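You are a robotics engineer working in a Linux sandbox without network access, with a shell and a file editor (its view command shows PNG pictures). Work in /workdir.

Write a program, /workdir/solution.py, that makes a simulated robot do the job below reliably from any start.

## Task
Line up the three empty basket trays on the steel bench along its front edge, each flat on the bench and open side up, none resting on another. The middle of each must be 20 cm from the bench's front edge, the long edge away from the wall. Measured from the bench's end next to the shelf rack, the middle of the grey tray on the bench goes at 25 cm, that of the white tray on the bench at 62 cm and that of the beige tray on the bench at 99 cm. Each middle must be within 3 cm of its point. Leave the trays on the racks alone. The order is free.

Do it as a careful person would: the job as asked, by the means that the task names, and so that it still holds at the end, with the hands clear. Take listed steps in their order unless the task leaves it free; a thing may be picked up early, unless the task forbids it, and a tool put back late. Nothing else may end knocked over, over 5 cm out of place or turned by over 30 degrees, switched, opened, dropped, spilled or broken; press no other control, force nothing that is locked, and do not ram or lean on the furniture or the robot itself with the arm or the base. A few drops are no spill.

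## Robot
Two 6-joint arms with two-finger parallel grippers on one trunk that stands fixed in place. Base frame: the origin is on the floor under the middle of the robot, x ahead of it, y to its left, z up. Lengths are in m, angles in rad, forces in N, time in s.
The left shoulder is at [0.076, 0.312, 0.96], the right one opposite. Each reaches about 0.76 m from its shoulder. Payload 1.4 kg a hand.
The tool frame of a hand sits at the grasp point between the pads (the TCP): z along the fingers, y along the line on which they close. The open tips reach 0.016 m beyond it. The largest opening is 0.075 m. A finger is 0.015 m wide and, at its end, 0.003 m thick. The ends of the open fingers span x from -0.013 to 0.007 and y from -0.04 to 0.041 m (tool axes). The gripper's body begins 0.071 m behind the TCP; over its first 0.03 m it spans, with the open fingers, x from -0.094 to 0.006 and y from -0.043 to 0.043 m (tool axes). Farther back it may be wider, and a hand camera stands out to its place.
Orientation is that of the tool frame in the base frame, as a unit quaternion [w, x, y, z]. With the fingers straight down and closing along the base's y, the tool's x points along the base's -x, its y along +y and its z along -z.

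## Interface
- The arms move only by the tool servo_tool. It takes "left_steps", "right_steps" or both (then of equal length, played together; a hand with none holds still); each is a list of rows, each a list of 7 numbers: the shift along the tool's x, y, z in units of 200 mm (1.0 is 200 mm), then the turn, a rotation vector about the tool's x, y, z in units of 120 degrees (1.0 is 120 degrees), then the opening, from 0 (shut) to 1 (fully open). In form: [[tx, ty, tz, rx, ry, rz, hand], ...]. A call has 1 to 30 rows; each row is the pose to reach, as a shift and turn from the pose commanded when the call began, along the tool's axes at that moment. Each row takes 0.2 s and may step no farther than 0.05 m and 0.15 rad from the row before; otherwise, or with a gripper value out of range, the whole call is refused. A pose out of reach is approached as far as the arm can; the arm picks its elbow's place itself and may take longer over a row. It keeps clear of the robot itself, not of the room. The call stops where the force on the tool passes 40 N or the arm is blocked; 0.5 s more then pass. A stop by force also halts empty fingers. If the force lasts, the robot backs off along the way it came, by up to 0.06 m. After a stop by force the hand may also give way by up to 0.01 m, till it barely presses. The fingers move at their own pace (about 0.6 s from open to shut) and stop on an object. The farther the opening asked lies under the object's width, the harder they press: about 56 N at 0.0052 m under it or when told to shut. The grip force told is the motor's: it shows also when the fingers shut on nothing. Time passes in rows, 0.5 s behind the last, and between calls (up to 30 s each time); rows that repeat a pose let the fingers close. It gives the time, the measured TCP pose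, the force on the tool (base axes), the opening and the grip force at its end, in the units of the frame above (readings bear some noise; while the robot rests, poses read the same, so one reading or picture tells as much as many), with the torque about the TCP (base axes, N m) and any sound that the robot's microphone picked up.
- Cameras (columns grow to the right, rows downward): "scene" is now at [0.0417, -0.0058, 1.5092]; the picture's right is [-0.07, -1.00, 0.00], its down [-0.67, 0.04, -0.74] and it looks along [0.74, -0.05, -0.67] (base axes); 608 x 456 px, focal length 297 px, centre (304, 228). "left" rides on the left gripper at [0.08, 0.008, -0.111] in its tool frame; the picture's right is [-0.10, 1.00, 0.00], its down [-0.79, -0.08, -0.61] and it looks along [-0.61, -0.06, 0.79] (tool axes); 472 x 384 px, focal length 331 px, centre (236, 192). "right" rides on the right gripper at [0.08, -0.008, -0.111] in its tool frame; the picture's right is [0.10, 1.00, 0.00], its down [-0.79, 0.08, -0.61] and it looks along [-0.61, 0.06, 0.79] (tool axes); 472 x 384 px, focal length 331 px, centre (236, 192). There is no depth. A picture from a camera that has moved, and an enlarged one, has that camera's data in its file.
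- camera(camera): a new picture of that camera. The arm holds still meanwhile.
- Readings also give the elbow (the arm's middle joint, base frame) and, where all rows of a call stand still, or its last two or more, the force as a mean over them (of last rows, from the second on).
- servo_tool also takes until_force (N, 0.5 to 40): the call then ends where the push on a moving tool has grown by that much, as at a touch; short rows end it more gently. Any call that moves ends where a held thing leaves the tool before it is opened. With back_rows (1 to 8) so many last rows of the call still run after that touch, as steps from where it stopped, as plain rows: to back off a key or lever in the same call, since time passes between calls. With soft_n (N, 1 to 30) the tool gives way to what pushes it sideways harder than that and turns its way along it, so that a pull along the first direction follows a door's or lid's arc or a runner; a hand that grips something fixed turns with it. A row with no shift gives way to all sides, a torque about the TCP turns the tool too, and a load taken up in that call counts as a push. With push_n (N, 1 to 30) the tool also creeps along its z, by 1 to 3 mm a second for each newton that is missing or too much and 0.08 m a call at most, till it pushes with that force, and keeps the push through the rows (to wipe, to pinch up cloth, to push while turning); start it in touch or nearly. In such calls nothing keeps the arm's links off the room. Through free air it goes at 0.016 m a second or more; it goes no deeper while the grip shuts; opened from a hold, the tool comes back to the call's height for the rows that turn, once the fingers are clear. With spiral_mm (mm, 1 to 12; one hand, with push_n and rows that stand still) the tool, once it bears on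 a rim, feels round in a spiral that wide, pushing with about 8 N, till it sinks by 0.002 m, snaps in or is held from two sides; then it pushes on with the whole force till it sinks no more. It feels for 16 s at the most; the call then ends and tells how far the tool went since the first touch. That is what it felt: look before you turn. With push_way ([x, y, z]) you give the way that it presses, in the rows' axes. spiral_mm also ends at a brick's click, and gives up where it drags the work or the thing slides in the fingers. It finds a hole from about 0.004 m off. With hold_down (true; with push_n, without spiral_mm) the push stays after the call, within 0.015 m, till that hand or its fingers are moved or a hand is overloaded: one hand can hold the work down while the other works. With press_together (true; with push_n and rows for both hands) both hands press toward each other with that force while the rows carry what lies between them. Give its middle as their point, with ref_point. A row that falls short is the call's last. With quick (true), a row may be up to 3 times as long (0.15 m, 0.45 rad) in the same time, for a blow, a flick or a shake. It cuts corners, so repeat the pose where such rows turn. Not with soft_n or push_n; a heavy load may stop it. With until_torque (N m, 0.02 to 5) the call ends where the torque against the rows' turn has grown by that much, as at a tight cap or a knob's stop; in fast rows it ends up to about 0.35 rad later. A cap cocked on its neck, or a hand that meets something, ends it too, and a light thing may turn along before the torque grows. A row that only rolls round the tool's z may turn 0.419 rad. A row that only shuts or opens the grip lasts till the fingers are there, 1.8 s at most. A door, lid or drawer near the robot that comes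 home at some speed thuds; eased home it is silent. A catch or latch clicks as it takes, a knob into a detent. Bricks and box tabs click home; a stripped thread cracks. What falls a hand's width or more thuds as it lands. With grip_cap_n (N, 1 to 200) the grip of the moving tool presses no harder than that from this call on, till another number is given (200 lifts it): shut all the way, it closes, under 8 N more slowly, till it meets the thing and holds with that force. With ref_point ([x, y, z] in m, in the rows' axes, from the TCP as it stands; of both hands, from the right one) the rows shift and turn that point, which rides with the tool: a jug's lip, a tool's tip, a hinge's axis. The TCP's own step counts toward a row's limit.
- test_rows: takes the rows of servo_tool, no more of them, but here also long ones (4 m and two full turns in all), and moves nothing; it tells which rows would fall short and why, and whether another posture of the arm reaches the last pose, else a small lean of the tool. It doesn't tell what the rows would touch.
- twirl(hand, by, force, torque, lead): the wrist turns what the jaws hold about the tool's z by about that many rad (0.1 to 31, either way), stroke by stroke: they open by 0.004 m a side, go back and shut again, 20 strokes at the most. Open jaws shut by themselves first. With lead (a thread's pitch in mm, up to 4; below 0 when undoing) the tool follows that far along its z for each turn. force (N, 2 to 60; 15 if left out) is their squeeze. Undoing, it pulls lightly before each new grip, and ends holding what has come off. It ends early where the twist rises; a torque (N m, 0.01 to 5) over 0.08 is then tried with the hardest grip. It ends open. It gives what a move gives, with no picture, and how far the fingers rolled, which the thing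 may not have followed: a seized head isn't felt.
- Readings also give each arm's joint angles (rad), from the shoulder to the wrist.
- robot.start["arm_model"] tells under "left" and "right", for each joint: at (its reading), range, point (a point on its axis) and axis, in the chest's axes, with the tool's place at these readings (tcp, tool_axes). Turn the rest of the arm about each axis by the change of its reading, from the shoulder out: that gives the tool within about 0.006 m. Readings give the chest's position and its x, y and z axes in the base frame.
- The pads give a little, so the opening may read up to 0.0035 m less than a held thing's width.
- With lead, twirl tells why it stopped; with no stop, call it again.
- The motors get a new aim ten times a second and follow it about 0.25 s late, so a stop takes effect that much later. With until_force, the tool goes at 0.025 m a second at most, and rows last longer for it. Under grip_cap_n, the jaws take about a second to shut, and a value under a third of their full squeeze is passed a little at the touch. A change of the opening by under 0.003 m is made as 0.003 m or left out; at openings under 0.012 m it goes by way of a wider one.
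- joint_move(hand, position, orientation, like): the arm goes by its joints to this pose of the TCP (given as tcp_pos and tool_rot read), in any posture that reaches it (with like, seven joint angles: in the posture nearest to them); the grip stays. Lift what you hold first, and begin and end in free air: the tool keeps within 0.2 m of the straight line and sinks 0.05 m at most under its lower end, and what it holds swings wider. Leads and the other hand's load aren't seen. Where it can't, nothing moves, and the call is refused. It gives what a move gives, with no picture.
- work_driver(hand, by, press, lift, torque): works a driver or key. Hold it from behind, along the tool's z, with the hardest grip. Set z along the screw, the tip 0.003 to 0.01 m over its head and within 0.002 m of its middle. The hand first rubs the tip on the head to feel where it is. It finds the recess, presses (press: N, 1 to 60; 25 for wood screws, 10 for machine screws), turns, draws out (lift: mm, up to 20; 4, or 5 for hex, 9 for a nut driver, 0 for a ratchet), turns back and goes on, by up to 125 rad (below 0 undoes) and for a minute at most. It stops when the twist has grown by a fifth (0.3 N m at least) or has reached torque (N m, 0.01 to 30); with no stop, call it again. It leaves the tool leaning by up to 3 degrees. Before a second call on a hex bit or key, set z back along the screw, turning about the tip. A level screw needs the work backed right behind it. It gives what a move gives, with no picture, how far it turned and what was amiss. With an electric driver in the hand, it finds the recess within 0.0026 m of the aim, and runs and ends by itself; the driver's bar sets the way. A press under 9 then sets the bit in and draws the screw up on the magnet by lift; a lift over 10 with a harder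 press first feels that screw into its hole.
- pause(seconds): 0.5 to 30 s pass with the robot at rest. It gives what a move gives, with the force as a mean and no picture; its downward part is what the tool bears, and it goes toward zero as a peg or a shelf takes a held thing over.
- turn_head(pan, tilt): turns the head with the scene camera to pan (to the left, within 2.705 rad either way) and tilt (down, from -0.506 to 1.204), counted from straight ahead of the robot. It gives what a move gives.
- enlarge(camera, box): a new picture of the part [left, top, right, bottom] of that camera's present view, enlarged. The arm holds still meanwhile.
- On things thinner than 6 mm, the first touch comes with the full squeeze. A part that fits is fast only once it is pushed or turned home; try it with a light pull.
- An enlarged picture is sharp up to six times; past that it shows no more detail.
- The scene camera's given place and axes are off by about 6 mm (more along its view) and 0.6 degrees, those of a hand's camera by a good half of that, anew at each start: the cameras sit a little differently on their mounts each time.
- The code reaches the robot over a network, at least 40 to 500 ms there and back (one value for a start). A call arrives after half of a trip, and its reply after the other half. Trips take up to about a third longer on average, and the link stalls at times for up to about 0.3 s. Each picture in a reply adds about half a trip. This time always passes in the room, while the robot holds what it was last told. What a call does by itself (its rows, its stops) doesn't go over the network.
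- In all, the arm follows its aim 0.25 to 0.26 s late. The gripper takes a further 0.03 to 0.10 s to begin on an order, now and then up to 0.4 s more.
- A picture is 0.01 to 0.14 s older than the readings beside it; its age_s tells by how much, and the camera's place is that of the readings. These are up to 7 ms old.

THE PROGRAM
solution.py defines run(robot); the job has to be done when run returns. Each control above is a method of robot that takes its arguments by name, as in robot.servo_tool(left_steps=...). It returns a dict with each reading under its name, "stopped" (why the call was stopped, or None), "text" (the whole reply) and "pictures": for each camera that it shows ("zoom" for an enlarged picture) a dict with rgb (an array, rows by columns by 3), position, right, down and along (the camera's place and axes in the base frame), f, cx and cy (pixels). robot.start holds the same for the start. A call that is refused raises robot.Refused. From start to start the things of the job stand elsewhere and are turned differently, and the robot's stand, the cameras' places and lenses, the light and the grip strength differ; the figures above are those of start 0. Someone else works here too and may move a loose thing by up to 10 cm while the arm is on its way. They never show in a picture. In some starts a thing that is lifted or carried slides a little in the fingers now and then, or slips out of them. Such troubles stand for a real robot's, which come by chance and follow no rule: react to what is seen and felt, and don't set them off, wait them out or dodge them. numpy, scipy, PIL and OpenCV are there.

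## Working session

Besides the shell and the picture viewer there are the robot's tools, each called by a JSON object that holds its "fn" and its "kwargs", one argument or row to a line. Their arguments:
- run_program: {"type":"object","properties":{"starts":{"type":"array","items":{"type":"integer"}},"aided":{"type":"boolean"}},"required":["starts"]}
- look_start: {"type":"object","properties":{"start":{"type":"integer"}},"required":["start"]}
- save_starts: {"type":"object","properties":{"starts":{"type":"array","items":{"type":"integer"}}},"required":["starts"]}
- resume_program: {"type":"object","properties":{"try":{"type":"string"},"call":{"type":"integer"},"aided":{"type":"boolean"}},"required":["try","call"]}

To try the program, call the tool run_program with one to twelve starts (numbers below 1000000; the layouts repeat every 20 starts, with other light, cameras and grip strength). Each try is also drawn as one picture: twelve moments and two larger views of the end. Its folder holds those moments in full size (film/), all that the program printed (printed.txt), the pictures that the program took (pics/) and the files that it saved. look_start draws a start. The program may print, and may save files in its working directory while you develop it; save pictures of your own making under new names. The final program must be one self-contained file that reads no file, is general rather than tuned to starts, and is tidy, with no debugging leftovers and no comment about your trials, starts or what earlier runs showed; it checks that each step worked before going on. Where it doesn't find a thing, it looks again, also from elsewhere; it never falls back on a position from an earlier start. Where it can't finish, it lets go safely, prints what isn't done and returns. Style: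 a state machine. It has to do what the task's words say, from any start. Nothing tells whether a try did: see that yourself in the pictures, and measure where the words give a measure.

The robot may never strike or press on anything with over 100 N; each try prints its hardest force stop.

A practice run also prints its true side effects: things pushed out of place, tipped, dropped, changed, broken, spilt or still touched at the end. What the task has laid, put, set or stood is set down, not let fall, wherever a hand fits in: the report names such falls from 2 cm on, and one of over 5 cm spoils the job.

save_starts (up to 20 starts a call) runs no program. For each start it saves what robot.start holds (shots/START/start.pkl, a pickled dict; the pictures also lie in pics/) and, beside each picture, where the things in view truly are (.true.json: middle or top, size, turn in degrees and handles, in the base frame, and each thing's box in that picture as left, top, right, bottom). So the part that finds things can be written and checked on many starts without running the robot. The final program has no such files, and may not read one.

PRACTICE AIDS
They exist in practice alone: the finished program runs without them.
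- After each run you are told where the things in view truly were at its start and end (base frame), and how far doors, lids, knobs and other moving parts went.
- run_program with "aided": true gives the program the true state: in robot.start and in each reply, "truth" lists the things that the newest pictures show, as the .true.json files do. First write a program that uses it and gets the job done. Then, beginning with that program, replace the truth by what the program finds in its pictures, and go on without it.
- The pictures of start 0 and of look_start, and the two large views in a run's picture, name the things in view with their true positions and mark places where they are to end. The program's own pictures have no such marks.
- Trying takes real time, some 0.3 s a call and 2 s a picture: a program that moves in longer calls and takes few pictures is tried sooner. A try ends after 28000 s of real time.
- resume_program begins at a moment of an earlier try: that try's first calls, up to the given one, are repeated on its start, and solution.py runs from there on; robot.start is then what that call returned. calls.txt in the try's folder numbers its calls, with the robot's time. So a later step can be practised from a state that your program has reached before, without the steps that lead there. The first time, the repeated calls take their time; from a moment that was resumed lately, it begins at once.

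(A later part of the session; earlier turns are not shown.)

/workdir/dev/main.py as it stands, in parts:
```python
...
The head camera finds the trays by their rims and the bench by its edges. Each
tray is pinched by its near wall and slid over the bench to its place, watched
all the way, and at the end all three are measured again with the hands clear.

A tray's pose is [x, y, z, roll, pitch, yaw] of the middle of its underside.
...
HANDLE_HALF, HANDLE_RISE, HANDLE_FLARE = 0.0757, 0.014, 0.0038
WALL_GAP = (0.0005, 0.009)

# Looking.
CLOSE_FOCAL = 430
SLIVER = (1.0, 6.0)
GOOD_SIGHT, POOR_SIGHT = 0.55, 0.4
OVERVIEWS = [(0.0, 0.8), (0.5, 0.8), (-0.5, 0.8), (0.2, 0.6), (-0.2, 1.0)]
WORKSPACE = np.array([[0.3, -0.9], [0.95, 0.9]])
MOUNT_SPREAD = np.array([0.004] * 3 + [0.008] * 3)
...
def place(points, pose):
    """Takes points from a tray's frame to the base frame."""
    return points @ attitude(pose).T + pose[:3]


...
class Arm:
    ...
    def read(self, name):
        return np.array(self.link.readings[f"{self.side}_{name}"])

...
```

```bash
cd /workdir && sed -n 330,640p dev/main.py
```

```text
    def unpack(values):
        return values[:6], values[6], [resting(x, y, values[6], yaw)
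                                       for x, y, yaw in values[7:].reshape(-1, 3)]

    def errors(values):
        mount, top, poses = unpack(values)
        for view in views:
            view.remount(mount)
        return np.concatenate([edge_errors(view, poses[k], edges) for view, k, edges in measured]
                              + [mount / MOUNT_SPREAD, [(top - BENCH_HEIGHT) / 0.005]])

    values = np.r_[mount, top, np.ravel([pose[[0, 1, 5]] for pose in trays])]
    measured = [(view, k, rim_edges(view, pose, 2.5)) for view, k, pose in sightings]
    for scale in (4, 1, 1):
        values = robust_fit(errors, values, scale, 4)
        misfit = np.median(np.abs(errors(values)))
        measured = [(view, k, rim_edges(view, pose, 2.5))
                    for view in views for k, pose in enumerate(unpack(values)[2])]
    return unpack(values) if misfit < 0.7 else None


def name_trays(colours):
    """Names three trays by their colours: beige is the warmest, white the lighter of the rest."""
    colours = np.array(colours)
    warmth = np.log(colours[:, 0] / colours[:, 2])
    beige = int(warmth.argmax())
    grey, white = sorted(set(range(3)) - {beige}, key=lambda k: colours[k].sum())
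    if warmth[beige] - warmth[white] < 0.08 or colours[white].sum() < 1.12 * colours[grey].sum():
        return None
    return {"grey": grey, "white": white, "beige": beige}


# ---------------------------------------------------------------- finding the bench

def front_edge(views, top, trays):
    """The bench's front edge as (heading, offset): the first long dark step in front of the trays."""
    cell = 0.002
    middles = np.array(trays)[:, :2]
    xs = np.arange(0.1, middles[:, 0].max(), cell)
    ys = np.arange(middles[:, 1].min() - 0.15, middles[:, 1].max() + 0.15, 2 * cell)
    grid = level_grid(xs, ys, top)
    steps = np.zeros(grid.shape[:2], np.float32)
    for view in views:
        shade = cv2.blur(view.sample(view.shade, view.project(grid)), (3, 1))
        step = np.roll(shade, -1, axis=0) - np.roll(shade, 1, axis=0)
        steps = np.maximum(steps, step * shrunk(view.bare(grid, trays), 5))
    points = grid[(steps > 0.1) & (steps >= cv2.dilate(steps, np.ones((5, 1))))][:, :2]

    headings = np.radians(np.arange(-20, 20, 0.25))
    bins = np.arange(0, xs[-1], cell)
    votes = np.array([np.histogram(points @ [np.cos(h), np.sin(h)], bins)[0] for h in headings])
    votes = cv2.boxFilter(votes.astype(np.float32), -1, (3, 1), normalize=False)
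    long_lines = np.argwhere(votes > max(0.4 * len(ys), 0.6 * votes.max()))
    if not len(long_lines):
        return None
    nearest = long_lines[long_lines[:, 1] >= long_lines[:, 1].max() - 4]
    i, j = max(nearest, key=lambda cell_index: votes[tuple(cell_index)])
    on_line = np.abs(points @ [np.cos(headings[i]), np.sin(headings[i])] - bins[j] - cell / 2) < 0.004
    slope, x = np.polyfit(points[on_line, 1], points[on_line, 0], 1)
    heading = -np.arctan(slope)
    return heading, x * np.cos(heading) + BEVEL


def left_end(view, top, trays, heading, front):
    """Where the bench ends on the left: the first sharp edge square to its front, past the trays."""
    cell = 0.002
    axes = turn(heading * UP)
    start = max((pose[:3] @ axes)[1] for pose in trays)
    ys = np.arange(start - 0.05, start + 0.6, cell)
    grid = level_grid(front + np.arange(0.006, 0.25, cell), ys, top) @ axes.T
    colour = cv2.GaussianBlur(np.log(view.sample(view.rgb, view.project(grid)) + 10), (3, 5), 0)
    step = np.abs(np.roll(colour, -1, axis=1) - np.roll(colour, 1, axis=1)).mean(axis=2)
    bare = shrunk(view.bare(grid, trays), 7)
    length = bare.sum(axis=0)
    sharpness = (np.clip((step - 0.03) / 0.07, 0, 1) * bare).sum(axis=0) / np.maximum(length, 10)
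    sharp = np.flatnonzero(sharpness > 0.5)
    if not len(sharp) or sharp[0] < 10 or length[sharp[0] - 10] < 3:
        return None
    near = slice(sharp[0] - 2, sharp[0] + 5)
    strength = ((np.minimum(step, 0.4) * bare).sum(axis=0) / np.maximum(length, 10))[near]
    return np.average(ys[near], weights=strength ** 3)


# ---------------------------------------------------------------- the arms

class Link:
    """The connection to the robot, with its latest readings."""

    def __init__(self, robot):
        self.robot = robot
        self.readings = dict(robot.start)

    def call(self, control, **arguments):
        reply = getattr(self.robot, control)(**arguments)
        self.readings.update(reply)
        return reply


class Arm:
    """One arm's kinematics and motions. A motion returns whether it ran without a stop."""

    def __init__(self, link, side):
        self.link, self.side = link, side
        model = link.readings["arm_model"][side]
        chest = np.array(link.readings["chest position"])
        self.used = np.linalg.norm(model["axis"], axis=1) > 0.5
        self.zero, self.limits, self.pivots, self.axes = (
            np.array(model[key])[self.used] for key in ("at", "range", "point", "axis"))
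        self.pivots += chest
        self.tcp = np.array(model["tcp"]) + chest
        self.tool = Rotation.from_matrix(np.transpose(model["tool_axes"])).as_matrix()

    def read(self, name):
        return np.array(self.link.readings[f"{self.side}_{name}"])

    def joints(self):
        return self.read("joint angles")[self.used]

    def pose(self):
        return self.read("tcp_pos"), Rotation.from_quat(np.roll(self.read("tool_rot"), -1)).as_matrix()

    def forward(self, joints):
        """The tool's position and rotation, and each joint's pivot and axis."""
        rotation, shift, pivots, axes = np.eye(3), np.zeros(3), [], []
        for pivot, axis, own in zip(self.pivots, self.axes, turn(self.axes * (joints - self.zero)[:, None])):
            pivots.append(rotation @ pivot + shift)
            axes.append(rotation @ axis)
            shift = shift + rotation @ (pivot - own @ pivot)
            rotation = rotation @ own
        return rotation @ self.tcp + shift, rotation @ self.tool, np.array(pivots), np.array(axes)

    def inverse(self, position, rotation, joints=None):
        """Joint angles for a tool pose, well inside their limits, or None."""
        if joints is None:
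            way = position - self.pivots[0]
            swing = np.arctan2(way[1], way[0]) * self.axes[0, 2]
            joints = np.array([swing, 0.4, 1.5, 1.0, 1.57, 0.0])
        low, high = self.limits[:, 0] + JOINT_MARGIN, self.limits[:, 1] - JOINT_MARGIN
        for _ in range(16):
            reached, reached_rotation, pivots, axes = self.forward(joints)
            error = np.r_[position - reached, 0.3 * turn_between(reached_rotation, rotation)]
            if np.linalg.norm(error) < 5e-4:
                return joints
            jacobian = np.vstack([np.cross(axes, reached - pivots).T, 0.3 * axes.T])
            step = np.linalg.solve(jacobian.T @ jacobian + 1e-4 * np.eye(6), jacobian.T @ error)
            joints = np.clip(joints + step / max(1, np.abs(step).max() / 0.5), low, high)
        return None

    def postures(self, poses):
        """Joint angles for a run of neighbouring tool poses, or None if one is out of reach."""
        found = []
        for position, rotation in poses:
            joints = self.inverse(position, rotation, found[-1] if found else None)
            if joints is None:
                return None
            found.append(joints)
        return found

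    def balls(self, joints, gap):
        """Rows of middle and radius of balls that together cover the arm, the gripper and its camera."""
        position, rotation, (_, shoulder, elbow, wrist, roll, _), axes = self.forward(joints)
        crank = elbow + 0.24 * np.cross(wrist - elbow, axes[2])
        motor = roll + axes[4] * (axes[4] @ (roll - wrist))

        def hand(*offset):
            return position + rotation @ offset

        rods = [(shoulder, elbow, 0.045), (elbow, crank, 0.045), (crank, wrist, 0.036), (wrist, roll, 0.04),
                (roll, motor, 0.04), (hand(-0.044, 0, -0.18), hand(-0.044, 0, -0.1), 0.036),
                (hand(-0.07, -0.03, -0.08), hand(-0.07, 0.03, -0.08), 0.028),
                (hand(-0.02, -0.03, -0.08), hand(-0.02, 0.03, -0.08), 0.028),
                (hand(0, 0, -0.1), hand(0.085, 0, -0.115), 0.016)]
        rods += [(hand(-0.03, side, -0.06), hand(0, side, 0), 0.014) for side in (-gap / 2, gap / 2)]
        return np.vstack([np.linspace([*a, radius], [*b, radius], 9) for a, b, radius in rods])

    def send(self, start, poses, opening, **options):
        """Moves the arm's aim through the poses, taking start for where it aims now."""
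        origin, axes = start
        rows = [[*((position - origin) @ axes / 0.2),
                 *(turn_between(axes, rotation) @ axes / np.radians(120)), opening]
                for position, rotation in poses]
        steps = {f"{self.side}_steps": np.array(rows).tolist()}
        return not self.link.call("servo_tool", **steps, **options)["stopped"]

    def follow(self, path, opening, stride, **options):
        """Runs along path(0..1), easing in and out, with no row longer than stride."""
        probes = [path(share) for share in np.linspace(0, 1, 13)]
        pace = max(max(np.linalg.norm(b[0] - a[0]) / stride,
                       np.linalg.norm(turn_between(a[1], b[1])) / (3 * stride))
                   for a, b in zip(probes, probes[1:]))
        count = max(3, int(np.ceil(12 * pace * np.pi / 2)))
        poses = [path(share) for share in (1 - np.cos(np.linspace(0, np.pi, count + 1))) / 2]
        return all(self.send(poses[first], poses[first + 1:first + 31], opening, **options)
                   for first in range(0, count, 30))

    def swing(self, joints):
        start = self.joints()
        return self.follow(lambda share: self.forward(start + share * (joints - start))[:2], OPEN, 0.044)

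    def line(self, position, rotation, **options):
        return self.follow(straight(self.pose(), (position, rotation)), OPEN, 0.02, **options)

    def set_fingers(self, *openings):
        rows = [[0.0] * 6 + [opening] for opening in openings]
        self.link.call("servo_tool", **{f"{self.side}_steps": rows})

    def shut(self):
        """Shuts the fingers, gives way to what they hold and returns the level shift that this makes."""
        before = self.pose()
        self.set_fingers(SHUT)
        position, rotation = self.pose()
        shift = (position - before[0]) * [1, 1, 0]
        if np.linalg.norm(turn_between(before[1], rotation)) > 0.025:
            self.follow(straight(before, (before[0] + shift, rotation)), SHUT, 0.04)
        return shift

    def ease_open(self, opening):
        """Opens the fingers slowly at first, so that what they hold settles; tells whether they opened."""
        for _ in range(6):
            now = self.read("finger_gap") / FULL_GAP
            if now > 0.8 * opening:
                return True
            steps = [step for step in (0.08, 0.16, 0.3, 0.6) if now + 0.04 < step < opening]
            self.set_fingers(*steps, opening, opening)
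        return False

    def parked(self):
        return np.abs(self.joints() - PARK).max() < 0.15


# ---------------------------------------------------------------- planning

Grip = namedtuple("Grip", "site flip lean cant")
Plan = namedtuple("Plan", "name arm grip start end hover")

# Sites count along RIM; lean tips the fingers into the tray, at best as far as its wall slopes;
# cant tips the hand's camera down. The handiest grips come first.
GRIPS = sorted(
    itertools.starmap(Grip, itertools.product(
        (0, 4, -4, 7, -7), (1, -1), np.radians([15, 18, 21]), np.radians([0, 12, 24, -10]))),
    key=lambda grip: 0.04 * abs(grip.site) + 6 * grip.lean + 0.5 * abs(grip.cant))


def hand_pose(tray, grip, back=0.0):
    """The tool's pose astride a tray's wall, or drawn back from there along the fingers."""
    inward = -RIM_NORMALS[grip.site]
    closing = grip.flip * inward
    upright = np.column_stack([np.cross(closing, -UP), closing, -UP])
    hinge = np.cross(inward, UP)
    rotation = turn(grip.lean * hinge) @ upright @ turn([0, -grip.cant, 0])
    position = RIM[grip.site] + 0.0095 * inward - 0.014 * UP - back * rotation[:, 2]
    rotation = turn(HOVER_LEAN * back / HOVER * hinge) @ rotation
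    return place(position, tray), attitude(tray) @ rotation


def fingers_fit(tray, grip, others):
    """Whether the open fingers keep off the other trays."""
    position, rotation = hand_pose(tray, grip)
    fingers = position + np.outer([-0.5, 0.5], FULL_GAP * rotation[:, 1])
    return all(gap_to(fingers, other) > 0.02 for other in others)


def hold_of(plan):
    return plan.name, plan.arm.side, plan.grip.site, plan.grip.flip


def share_in_sight(tray, eye, balls):
    """The share of a tray's rim that the balls of an arm leave in sight of the eye."""
    rays = place(RIM, tray) - eye
    ways = balls[:, :3] - eye
    along = rays @ ways.T / np.linalg.norm(rays, axis=1, keepdims=True)
    return np.mean(np.all(np.sum(ways ** 2, axis=1) - along ** 2 > balls[:, 3] ** 2, axis=1))


def plans_to_slide(name, start, end, others, arms, eye):
    """The arms and grips that slide a tray from start to end, the handiest in good sight first."""
    if not route_is_clear(start, end, others):
        return
    middle = (start + end) / 2
    stations = [(start, 0), (start, HOVER / 2), (start, HOVER), (middle, 0),
                (end, 0), (end, HOVER / 2), (end, HOVER)]
    grips = [grip for grip in GRIPS if fingers_fit(start, grip, others) and fingers_fit(end, grip, others)]
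    arms = sorted(arms, key=lambda arm: distance(arm.pivots[0], middle))
    second_best = []
    for arm, grip in itertools.product(arms, grips):
        postures = arm.postures(hand_pose(tray, grip, back) for tray, back in stations)
        if postures:
            plan = Plan(name, arm, grip, start, end, postures[2])
            sight = min(share_in_sight(tray, eye, arm.balls(joints, FULL_GAP))
                        for (tray, _), joints in zip(stations, postures))
            if sight > GOOD_SIGHT:
                yield plan
            elif sight > POOR_SIGHT:
                second_best.append((sight, plan))
    for _, plan in sorted(second_best, key=lambda entry: -entry[0]):
        yield plan


# ---------------------------------------------------------------- the state machine

class State(Enum):
    STOW = auto()
    SURVEY = auto()
    MEASURE_BENCH = auto()
    CHOOSE = auto()
    APPROACH = auto()
    AIM = auto()
    REACH_IN = auto()
    CHECK = auto()
    PINCH = auto()
    SLIDE = auto()
```

```bash
cd /workdir && sed -n 640,942p dev/main.py
```

```text
    SLIDE = auto()
    LOOSEN = auto()
    RELEASE = auto()
    WITHDRAW = auto()
    INSPECT = auto()
    REPORT = auto()
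    END = auto()


class Job:
    """Each state is the method of its name, which returns the next state."""

    def __init__(self, robot):
        self.link = Link(robot)
        self.arms = [Arm(self.link, side) for side in ("left", "right")]
        self.eye = np.array(robot.start["pictures"]["scene"]["position"])
        self.mount = np.zeros(6)
        self.top = BENCH_HEIGHT
        self.views = []
        self.trays, self.goals = {}, {}
        self.not_flat, self.failed = set(), set()
        self.measured = False
        self.plan = None
        self.approaches = self.surveys = self.slides = 0
        self.trouble = None

    # Looking.

    def look(self, close=True):
        if close:
            scene = self.link.robot.start["pictures"]["scene"]
            half = np.array(scene["rgb"].shape[1::-1]) / 2
            part = half * min(1, scene["f"] / CLOSE_FOCAL)
            box = np.round(np.r_[half - part, half + part]).astype(int).tolist()
            picture = self.link.call("enlarge", camera="scene", box=box)["pictures"]["zoom"]
        else:
            picture = self.link.call("camera", camera="scene")["pictures"]["scene"]
        balls = [arm.balls(arm.joints(), arm.read("finger_gap")) for arm in self.arms]
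        return View(picture, self.mount, np.vstack(balls))

    def face(self, point, aside=0.0):
        way = point[:3] - self.eye
        self.link.call("turn_head", pan=float(np.arctan2(way[1], way[0]) + aside),
                       tilt=float(min(1.2, np.arctan2(-way[2], np.hypot(*way[:2])) + 0.04)))

    def flat(self, pose):
        return resting(pose[0], pose[1], self.top, pose[5])

    def others(self, name):
        return [pose for other, pose in self.trays.items() if other != name]

    def watch(self):
        """Notes where the trays in sight stand now, and tells whether the one at hand is among them."""
        view, in_sight = self.look(), set()
        for name, pose in self.trays.items():
            seen = track_tray(view, self.top, pose, Lie.FLAT)
            if seen is not None:
                self.trays[name] = self.flat(seen)
                in_sight.add(name)
        return self.plan.name in in_sight

    def miss(self, name):
        return distance(self.trays[name], self.goals[name])

    def fail(self, what, then):
        """Notes that the present hold did not work, so that the next attempt takes another."""
        print(f"At the {self.plan.name} tray, {what}.")
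        self.failed.add(hold_of(self.plan))
        return then

    def give_up(self, trouble):
        self.trouble = trouble
        return State.REPORT

    # States.

    def stow(self):
        for arm in self.arms:
            for _ in range(3):
                if not arm.parked():
                    arm.swing(PARK)
            if not arm.parked():
                return self.give_up(f"the {arm.side} arm does not get out of the way")
        return State.INSPECT if self.goals else State.SURVEY

    def survey(self):
        """Finds and names the three trays and calibrates the camera on them."""
        if self.surveys == MAX_SURVEYS:
            return self.give_up("the three trays and the bench's edges were not all made out")
        self.views, sightings, trays = [], [], []
        for pan, tilt in np.roll(OVERVIEWS, -self.surveys, axis=0).tolist():
            self.link.call("turn_head", pan=pan, tilt=tilt)
            self.views.append(self.look(close=False))
            for seen in find_trays(self.views[-1], self.top):
                if len(trays) < 3 and all(distance(seen, pose) > 0.2 for pose in trays):
                    sightings.append((self.views[-1], len(trays), seen))
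                    trays.append(seen)
            if len(trays) == 3:
                break
        self.surveys += 1
        if len(trays) < 3:
            return State.SURVEY

        colours = {}
        for k in np.argsort([pose[1] for pose in trays]):
            self.face(trays[k])
            self.views.append(self.look())
            seen = track_tray(self.views[-1], self.top, trays[k], Lie.UNCALIBRATED)
            if seen is None:
                return State.SURVEY
            sightings.append((self.views[-1], k, seen))
            colours[k] = np.median(floor_colours(self.views[-1], seen), axis=0)
        names = name_trays([colours[k] for k in range(3)])
        fitted = calibrate(self.views, sightings, self.mount, self.top, trays)
        if names is None or fitted is None:
            return State.SURVEY
        self.mount, self.top, trays = fitted
        self.trays = {name: trays[k] for name, k in names.items()}
        return State.CHOOSE if self.goals else State.MEASURE_BENCH

    def measure_bench(self):
        """Sets the goals from the front edge and from the rack's end, on which two views must agree."""
        trays = list(self.trays.values())
        edge = front_edge(self.views, self.top, trays)
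        if edge is None:
            return State.SURVEY
        heading, front = edge
        axes = turn(heading * UP)
        leftmost = max((pose[:3] @ axes)[1] for pose in trays)
        ends = [left_end(self.views[-1], self.top, trays, heading, front)]
        for aside in (-0.05, -0.4, 0.15, -0.25):
            self.face(axes @ [front + 0.08, leftmost + 0.25, self.top], aside)
            end = left_end(self.look(), self.top, trays, heading, front)
            same = [other for other in ends if None not in (end, other) and abs(end - other) < 0.006]
            if same:
                for name, along in FROM_END.items():
                    x, y, _ = axes @ [front + FROM_FRONT, np.mean(same + [end]) - along, 0]
                    self.goals[name] = resting(x, y, self.top, heading)
                return State.CHOOSE
            ends.append(end)
        return State.SURVEY

    def choose(self):
        """Picks a tray that can go the whole way to its goal, else one that can go part of it."""
        self.measured = True
        patient = self.approaches < MAX_APPROACHES // 2
        todo = [name for name in self.goals
                if name in self.not_flat or self.miss(name) > (0.012 if patient else 0.02)
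                or patient and abs(self.trays[name][5] - self.goals[name][5]) > np.radians(4)]
        if not todo:
            return State.REPORT
        if self.approaches == MAX_APPROACHES:
            return self.give_up("too many attempts")
        todo.sort(key=lambda name: min(gap_to(place(RIM, self.goals[name]), other)
                                       for other in self.others(name)), reverse=True)
        shares = [(1, 1, 1), (0.5, 0.5, 0.5), (0, 1, 0), (1, 0, 0), (0, 0, 1), (0.25, 0.25, 0.25)]
        for (ahead, aside, around), name in itertools.product(shares, todo):
            start = self.trays[name]
            step = (self.goals[name] - start) * [ahead, aside, 0, 0, 0, around]
            worthwhile = np.hypot(*step[:2]) + 0.2 * abs(step[5]) > 0.015
            if worthwhile or ahead == aside == around == 1:
                plans = plans_to_slide(name, start, start + step, self.others(name), self.arms, self.eye)
                self.plan = next((plan for plan in plans if hold_of(plan) not in self.failed), None)
                if self.plan:
                    return State.APPROACH
        if self.failed:
            self.failed.clear()
            return State.CHOOSE
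        return self.give_up("no arm has a clear way to move what is left")

    def approach(self):
        plan = self.plan
        self.approaches += 1
        self.measured = False
        self.face((plan.start + plan.end) / 2)
        if plan.arm.swing(plan.hover) and np.abs(plan.arm.joints() - plan.hover).max() < 0.15:
            return State.AIM
        return self.fail("the hand did not arrive", State.STOW)

    def aim(self):
        """From just above the wall, makes sure that the tray is still there and its way still free."""
        name, _, _, start, end, _ = self.plan
        if not self.watch():
            return self.fail("the rim is not in sight", State.STOW)
        now = self.trays[name]
        if (distance(now, start) < 0.015 and abs(now[5] - start[5]) < 0.08
                and route_is_clear(start, end, self.others(name))):
            return State.REACH_IN
        print(f"At the {name} tray, something has moved.")
        return State.STOW

    def reach_in(self):
        name, arm, grip, *_ = self.plan
        self.slides = 0
        position, rotation = hand_pose(self.trays[name], grip)
        arm.line(position, rotation, until_force=20)
        if np.linalg.norm(arm.pose()[0] - position) < 0.016:
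            return State.CHECK
        return self.fail("the fingers did not get astride the wall", State.WITHDRAW)

    def check(self):
        """Measures the tray while its wall stands loose between the fingers."""
        name, arm, grip, _, end, _ = self.plan
        if not self.watch():
            return self.fail("the rim is not in sight", State.RELEASE)
        now = self.trays[name]
        if distance(hand_pose(now, grip)[0], arm.pose()[0]) > 0.03:
            return self.fail("the wall is not where the fingers are", State.RELEASE)
        slack = 1 if self.slides < 2 else 2
        if distance(now, end) < 0.005 * slack and abs(end[5] - now[5]) < np.radians(2) * slack:
            return State.RELEASE
        if self.slides == MAX_SLIDES or not route_is_clear(now, end, self.others(name)):
            return self.fail("this hold does not bring it to its place", State.RELEASE)
        return State.PINCH

    def pinch(self):
        name, arm, *_ = self.plan
        self.trays[name] = self.trays[name] + np.r_[arm.shut(), 0, 0, 0]
        if WALL_GAP[0] < arm.read("finger_gap") < WALL_GAP[1]:
            return State.SLIDE
        return self.fail("the fingers do not hold the wall", State.RELEASE)

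    def slide(self):
        """Slides the tray by what is still missing."""
        name, arm, _, _, end, _ = self.plan
        now = self.trays[name]
        position, rotation = arm.pose()

        def path(share):
            twist = turn(share * (end[5] - now[5]) * UP)
            return (now + share * (end - now))[:3] + twist @ (position - now[:3]), twist @ rotation

        self.slides += 1
        done = arm.follow(path, SHUT, 0.012)
        self.trays[name] = end if done else (now + end) / 2
        return State.LOOSEN if done else self.fail("the slide was stopped", State.RELEASE)

    def loosen(self):
        if self.plan.arm.ease_open(LOOSE):
            return State.CHECK
        return self.fail("the fingers did not loosen", State.RELEASE)

    def release(self):
        arm = self.plan.arm
        if arm.ease_open(OPEN):
            return State.WITHDRAW
        return self.give_up(f"the {arm.side} hand does not open")

    def withdraw(self):
        """Draws the fingers straight out of the tray, up to above all rims."""
        arm, grip = self.plan.arm, self.plan.grip
        for _ in range(3):
            position, rotation = arm.pose()
            rise = self.top + RIM_HEIGHT + HOVER - 0.005 - position[2]
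            if rise < 0.02:
                return State.STOW
            hinge = grip.flip * np.cross(rotation[:, 1], UP)
            arm.line(position + rise / rotation[2, 2] * rotation[:, 2],
                     turn(HOVER_LEAN * rise / HOVER * hinge) @ rotation)
        return self.give_up(f"the {arm.side} hand does not come clear")

    def inspect(self):
        """Measures all trays with both hands out of the way."""
        self.not_flat = set()
        for name, pose in self.trays.items():
            self.face(pose)
            seen = track_tray(self.look(), self.top, pose, Lie.TILTED)
            if seen is None:
                return State.SURVEY
            self.trays[name] = self.flat(seen)
            if place(FOOT, seen)[:, 2].max() > self.top + 0.015:
                self.not_flat.add(name)
        return State.CHOOSE

    def report(self):
        if self.trouble:
            print(f"Stopped early: {self.trouble}.")
        for name in FROM_END:
            if not self.measured:
                print(f"Not done: the {name} tray has not been seen at its place.")
            elif name in self.not_flat:
                print(f"Not done: the {name} tray does not lie flat.")
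            else:
                verdict = "Done" if self.miss(name) < ALLOWED_MISS else "Not done"
                print(f"{verdict}: the {name} tray is {100 * self.miss(name):.1f} cm from its place.")
        return State.END


def run(robot):
    job = Job(robot)
    state, refusals = State.STOW, 0
    while state is not State.END:
        try:
            state = getattr(job, state.name.lower())()
        except robot.Refused as refusal:
            print(f"A call was refused: {refusal}")
            refusals += 1
            if refusals > MAX_REFUSALS:
                state = job.give_up("the robot keeps refusing calls")
            elif State.REACH_IN.value <= state.value <= State.WITHDRAW.value:
                state = State.RELEASE
            else:
                state = State.STOW
```

```bash
cd /workdir && python - <<'EOF'
p='dev/main.py'
s=open(p).read()
def rep(a,b):
    global s
    assert s.count(a)==1,a
    s=s.replace(a,b)
rep('''tray is pinched by its near wall and slid over the bench to its place, watched
all the way, and at the end all three are measured again with the hands clear.
''','''tray is pinched by its near wall and slid over the bench, then measured with the
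fingers loosened, and slid again until it is at its place. After each tray all
three are measured with the hands clear, and any that is off is moved again.
''')
rep('WALL_GAP = (0.0005, 0.009)\n','WALL_GAP = (0.0005, 0.009)  # the opening of fingers that hold a wall\n')
rep('CLOSE_FOCAL = 430\n','CLOSE_FOCAL = 430  # pixels\n')
rep('SLIVER = (1.0, 6.0)\n','SLIVER = (1.0, 6.0)  # pixels\n')
rep('GOOD_SIGHT, POOR_SIGHT = 0.55, 0.4\n','GOOD_SIGHT, POOR_SIGHT = 0.55, 0.4  # shares of a rim that the arm leaves in sight\n')
rep('OVERVIEWS = [(0.0, 0.8), (0.5, 0.8), (-0.5, 0.8), (0.2, 0.6), (-0.2, 1.0)]\n','OVERVIEWS = [(0.0, 0.8), (0.5, 0.8), (-0.5, 0.8), (0.2, 0.6), (-0.2, 1.0)]  # pan, tilt\n')
open(p,'w').write(s)
EOF
cp dev/main.py solution.py && python -c "import solution; print('ok')" && (python -m pyflakes solution.py 2>/dev/null || true) && awk 'length>110' solution.py | wc -l && grep -n -i "truth\|open(\|pickle" solution.py
```

```text
ok
0
547:    def ease_open(self, opening):
879:        if self.plan.arm.ease_open(LOOSE):
885:        if arm.ease_open(OPEN):
```

{"fn": "run_program", "kwargs": {
  "starts": [1000,1001,1002,1003,1004,1005,1006,1007,1008,1009],
  "aided": false
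}}

```text
start 1000: the program ran to its end; ended at 124 s after 80 calls; force stops 0; side effects: none; picture: runs/012_start1000/film.png
truly, at the start (base frame, m): basket tray middle [0.576, 0.53, 0.978], turned 5.0 degrees; stocking bench top top [0.773, -0.127, 0.94], turned -90.0 degrees; basket tray middle [0.573, -0.341, 0.978], turned -5.0 degrees; basket tray middle [0.626, 0.084, 0.978], turned 0.0 degrees
truly, at the end (base frame, m): basket tray middle [0.52, 0.465, 0.978], turned 0.0 degrees; stocking bench top top [0.773, -0.127, 0.94], turned -90.0 degrees; basket tray middle [0.521, -0.272, 0.978], turned 0.0 degrees; basket tray middle [0.521, 0.103, 0.978], turned 1.0 degrees
truly, parts that move: top drawer unit drawer slides from 0 (shut) to 465 (open) mm: 0 at the start, 0 to 0 on the way, 0 at the end
Done: the grey tray is 0.1 cm from its place.
Done: the white tray is 0.4 cm from its place.
Done: the beige tray is 0.2 cm from its place.

start 1001: the program ran to its end; ended at 115 s after 76 calls; force stops 0; side effects: none; picture: runs/012_start1001/film.png
truly, at the start (base frame, m): basket tray middle [0.58, 0.311, 0.978], turned 5.0 degrees; stocking bench top top [0.773, -0.377, 0.94], turned -90.0 degrees; basket tray middle [0.601, -0.557, 0.978], turned -5.0 degrees; basket tray middle [0.624, -0.133, 0.978], turned 0.0 degrees
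truly, at the end (base frame, m): basket tray middle [0.525, 0.218, 0.978], turned -2.0 degrees; stocking bench top top [0.773, -0.377, 0.94], turned -90.0 degrees; basket tray middle [0.521, -0.516, 0.978], turned 1.0 degrees; basket tray middle [0.517, -0.143, 0.978], turned 1.0 degrees
truly, parts that move: top drawer unit drawer slides from 0 (shut) to 465 (open) mm: 0 at the start, 0 to 0 on the way, 0 at the end; second drawer unit drawer slides from 0 (shut) to 465 (open) mm: 0 at the start, 0 to 0 on the way, 0 at the end
Done: the grey tray is 0.5 cm from its place.
Done: the white tray is 0.7 cm from its place.
Done: the beige tray is 0.4 cm from its place.

start 1002: the program ran to its end; ended at 140 s after 80 calls; force stops 0; side effects: none; picture: runs/012_start1002/film.png
truly, at the start (base frame, m): basket tray middle [0.6, 0.486, 0.978], turned 5.0 degrees; stocking bench top top [0.773, -0.127, 0.94], turned -90.0 degrees; basket tray middle [0.598, -0.297, 0.978], turned -5.0 degrees; basket tray middle [0.622, 0.113, 0.978], turned 0.0 degrees
truly, at the end (base frame, m): basket tray middle [0.517, 0.462, 0.978], turned -1.0 degrees; stocking bench top top [0.773, -0.127, 0.94], turned -90.0 degrees; basket tray middle [0.521, -0.268, 0.978], turned 0.0 degrees; basket tray middle [0.517, 0.096, 0.978], turned 0.0 degrees
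truly, parts that move: top drawer unit drawer slides from 0 (shut) to 465 (open) mm: 0 at the start, 0 to 0 on the way, 0 at the end
Done: the grey tray is 0.5 cm from its place.
Done: the white tray is 0.3 cm from its place.
Done: the beige tray is 0.2 cm from its place.

start 1003: the program ran to its end; ended at 149 s after 82 calls; force stops 0; side effects: none; picture: runs/012_start1003/film.png
truly, at the start (base frame, m): basket tray middle [0.595, 0.328, 0.978], turned 5.0 degrees; stocking bench top top [0.773, -0.327, 0.94], turned -90.0 degrees; basket tray middle [0.58, -0.42, 0.978], turned -5.0 degrees; basket tray middle [0.614, -0.096, 0.978], turned 0.0 degrees
truly, at the end (base frame, m): basket tray middle [0.52, 0.266, 0.978], turned -1.0 degrees; stocking bench top top [0.773, -0.327, 0.94], turned -90.0 degrees; basket tray middle [0.521, -0.469, 0.978], turned 0.0 degrees; basket tray middle [0.521, -0.101, 0.978], turned -1.0 degrees
truly, parts that move: top drawer unit drawer slides from 0 (shut) to 465 (open) mm: 0 at the start, 0 to 0 on the way, 0 at the end
Done: the grey tray is 0.2 cm from its place.
Done: the white tray is 0.2 cm from its place.
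Done: the beige tray is 0.1 cm from its place.

start 1004: the program ran to its end; ended at 126 s after 80 calls; force stops 0; side effects: none; picture: runs/012_start1004/film.png
truly, at the start (base frame, m): basket tray middle [0.609, 0.384, 0.978], turned 5.0 degrees; stocking bench top top [0.773, -0.277, 0.94], turned -90.0 degrees; basket tray middle [0.604, -0.401, 0.978], turned -5.0 degrees; basket tray middle [0.619, -0.059, 0.978], turned 0.0 degrees
truly, at the end (base frame, m): basket tray middle [0.52, 0.314, 0.978], turned -1.0 degrees; stocking bench top top [0.773, -0.277, 0.94], turned -90.0 degrees; basket tray middle [0.521, -0.423, 0.978], turned 0.0 degrees; basket tray middle [0.523, -0.054, 0.978], turned -1.0 degrees
truly, parts that move: top drawer unit drawer slides from 0 (shut) to 465 (open) mm: 0 at the start, 0 to 0 on the way, 0 at the end
Done: the grey tray is 0.4 cm from its place.
Done: the white tray is 0.5 cm from its place.
Done: the beige tray is 0.3 cm from its place.

start 1005: the program ran to its end; ended at 127 s after 78 calls; force stops 0; side effects: none; picture: runs/012_start1005/film.png
truly, at the start (base frame, m): basket tray middle [0.561, 0.291, 0.978], turned 5.0 degrees; stocking bench top top [0.773, -0.377, 0.94], turned -90.0 degrees; basket tray middle [0.605, -0.574, 0.978], turned -5.0 degrees; basket tray middle [0.623, -0.138, 0.978], turned 0.0 degrees
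truly, at the end (base frame, m): basket tray middle [0.517, 0.221, 0.978], turned 0.0 degrees; stocking bench top top [0.773, -0.377, 0.94], turned -90.0 degrees; basket tray middle [0.522, -0.517, 0.978], turned 1.0 degrees; basket tray middle [0.515, -0.15, 0.978], turned 0.0 degrees
truly, parts that move: top drawer unit drawer slides from 0 (shut) to 465 (open) mm: 0 at the start, 0 to 0 on the way, 0 at the end
Done: the grey tray is 0.4 cm from its place.
Done: the white tray is 0.5 cm from its place.
Done: the beige tray is 0.3 cm from its place.

start 1006: the program ran to its end; ended at 143 s after 82 calls; force stops 0; side effects: none; picture: runs/012_start1006/film.png
truly, at the start (base frame, m): basket tray middle [0.625, 0.413, 0.978], turned 5.0 degrees; stocking bench top top [0.823, -0.277, 0.94], turned -90.0 degrees; basket tray middle [0.666, -0.374, 0.978], turned -5.0 degrees; basket tray middle [0.644, -0.037, 0.978], turned 0.0 degrees
truly, at the end (base frame, m): basket tray middle [0.564, 0.322, 0.978], turned 1.0 degrees; stocking bench top top [0.823, -0.277, 0.94], turned -90.0 degrees; basket tray middle [0.568, -0.421, 0.978], turned 0.0 degrees; basket tray middle [0.566, -0.05, 0.978], turned 0.0 degrees
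truly, parts that move: top drawer unit drawer slides from 0 (shut) to 465 (open) mm: 0 at the start, 0 to 0 on the way, 0 at the end
Done: the grey tray is 0.8 cm from its place.
Done: the white tray is 0.3 cm from its place.
Done: the beige tray is 0.2 cm from its place.

start 1007: the program ran to its end; ended at 152 s after 87 calls; force stops 0; side effects: none; picture: runs/012_start1007/film.png
truly, at the start (base frame, m): basket tray middle [0.56, 0.334, 0.978], turned 5.0 degrees; stocking bench top top [0.773, -0.327, 0.94], turned -90.0 degrees; basket tray middle [0.601, -0.476, 0.978], turned -5.0 degrees; basket tray middle [0.621, -0.097, 0.978], turned 0.0 degrees
truly, at the end (base frame, m): basket tray middle [0.518, 0.273, 0.978], turned 1.0 degrees; stocking bench top top [0.773, -0.327, 0.94], turned -90.0 degrees; basket tray middle [0.513, -0.467, 0.978], turned 0.0 degrees; basket tray middle [0.516, -0.096, 0.978], turned 1.0 degrees
truly, parts that move: top drawer unit drawer slides from 0 (shut) to 465 (open) mm: 0 at the start, 0 to 0 on the way, 0 at the end; second drawer unit drawer slides from 0 (shut) to 465 (open) mm: 0 at the start, 0 to 0 on the way, 0 at the end
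Done: the grey tray is 0.5 cm from its place.
Done: the white tray is 0.5 cm from its place.
Done: the beige tray is 0.7 cm from its place.

start 1008: the program ran to its end; ended at 153 s after 82 calls; force stops 0; side effects: none; picture: runs/012_start1008/film.png
truly, at the start (base frame, m): basket tray middle [0.601, 0.332, 0.978], turned 5.0 degrees; stocking bench top top [0.773, -0.327, 0.94], turned -90.0 degrees; basket tray middle [0.618, -0.52, 0.978], turned -5.0 degrees; basket tray middle [0.614, -0.091, 0.978], turned 0.0 degrees
truly, at the end (base frame, m): basket tray middle [0.52, 0.272, 0.978], turned 1.0 degrees; stocking bench top top [0.773, -0.327, 0.94], turned -90.0 degrees; basket tray middle [0.517, -0.469, 0.978], turned 0.0 degrees; basket tray middle [0.52, -0.097, 0.978], turned 1.0 degrees
truly, parts that move: top drawer unit drawer slides from 0 (shut) to 465 (open) mm: 0 at the start, 0 to 0 on the way, 0 at the end
Done: the grey tray is 0.4 cm from its place.
Done: the white tray is 0.3 cm from its place.
Done: the beige tray is 0.4 cm from its place.

start 1009: the program ran to its end; ended at 129 s after 81 calls; force stops 0; side effects: none; picture: runs/012_start1009/film.png
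truly, at the start (base frame, m): basket tray middle [0.629, 0.372, 0.978], turned 5.0 degrees; stocking bench top top [0.823, -0.177, 0.94], turned -90.0 degrees; basket tray middle [0.662, -0.367, 0.978], turned -5.0 degrees; basket tray middle [0.674, 0.037, 0.978], turned 0.0 degrees; top drawer unit drawer middle [0.625, 0.22, 0.753], slid to 0.0 (shut 0.0, open 0.465)
truly, at the end (base frame, m): basket tray middle [0.566, 0.416, 0.978], turned 0.0 degrees; stocking bench top top [0.823, -0.177, 0.94], turned -90.0 degrees; basket tray middle [0.567, -0.317, 0.978], turned 0.0 degrees; basket tray middle [0.571, 0.05, 0.978], turned 0.0 degrees
truly, parts that move: top drawer unit drawer slides from 0 (shut) to 465 (open) mm: 0 at the start, 0 to 0 on the way, 0 at the end; second drawer unit drawer slides from 0 (shut) to 465 (open) mm: 0 at the start, 0 to 0 on the way, 0 at the end
Done: the grey tray is 0.4 cm from its place.
Done: the white tray is 0.2 cm from its place.
Done: the beige tray is 0.4 cm from its place.
```

```bash
cd /workdir && ls runs/012_start1000 && cat > dev/score.py <<'EOF'
import sys, numpy as np
# rows: start topx ty greyx greyy beigex beigey whitex whitey
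for line in sys.stdin:
    v=line.split()
    if not v: continue
    s=v[0]; tx,ty,*p=map(float,v[1:]); p=np.array(p).reshape(3,2)
    g=np.array([[tx-.25,ty+.60],[tx-.25,ty-.14],[tx-.25,ty+.23]])
    print(s,np.round(1000*np.linalg.norm(p-g,axis=1),1))
EOF
python dev/score.py <<'EOF'
1000 .773 -.127 .52 .465 .521 -.272 .521 .103
1001 .773 -.377 .525 .218 .521 -.516 .517 -.143
1002 .773 -.127 .517 .462 .521 -.268 .517 .096
1003 .773 -.327 .52 .266 .521 -.469 .521 -.101
1004 .773 -.277 .52 .314 .521 -.423 .523 -.054
1005 .773 -.377 .517 .221 .522 -.517 .515 -.15
1006 .823 -.277 .564 .322 .568 -.421 .566 -.05
1007 .773 -.327 .518 .273 .513 -.467 .516 -.096
1008 .773 -.327 .52 .272 .517 -.469 .52 -.097
1009 .823 -.177 .566 .416 .567 -.317 .571 .05
EOF
```

```text
calls.txt
film
film.png
pics
printed.txt
solution.py
1000 [8.5 5.4 2. ]
1001 [5.4 2.2 7.2]
1002 [12.5  2.2  9.2]
1003 [7.6 2.8 4.5]
1004 [9.5 6.3 7. ]
1005 [6.3 1.  8.5]
1006 [9.1 6.4 7.6]
1007 [ 5.  10.   7.1]
1008 [3.2 6.3 3. ]
1009 [9.9 6.  3.6]
```

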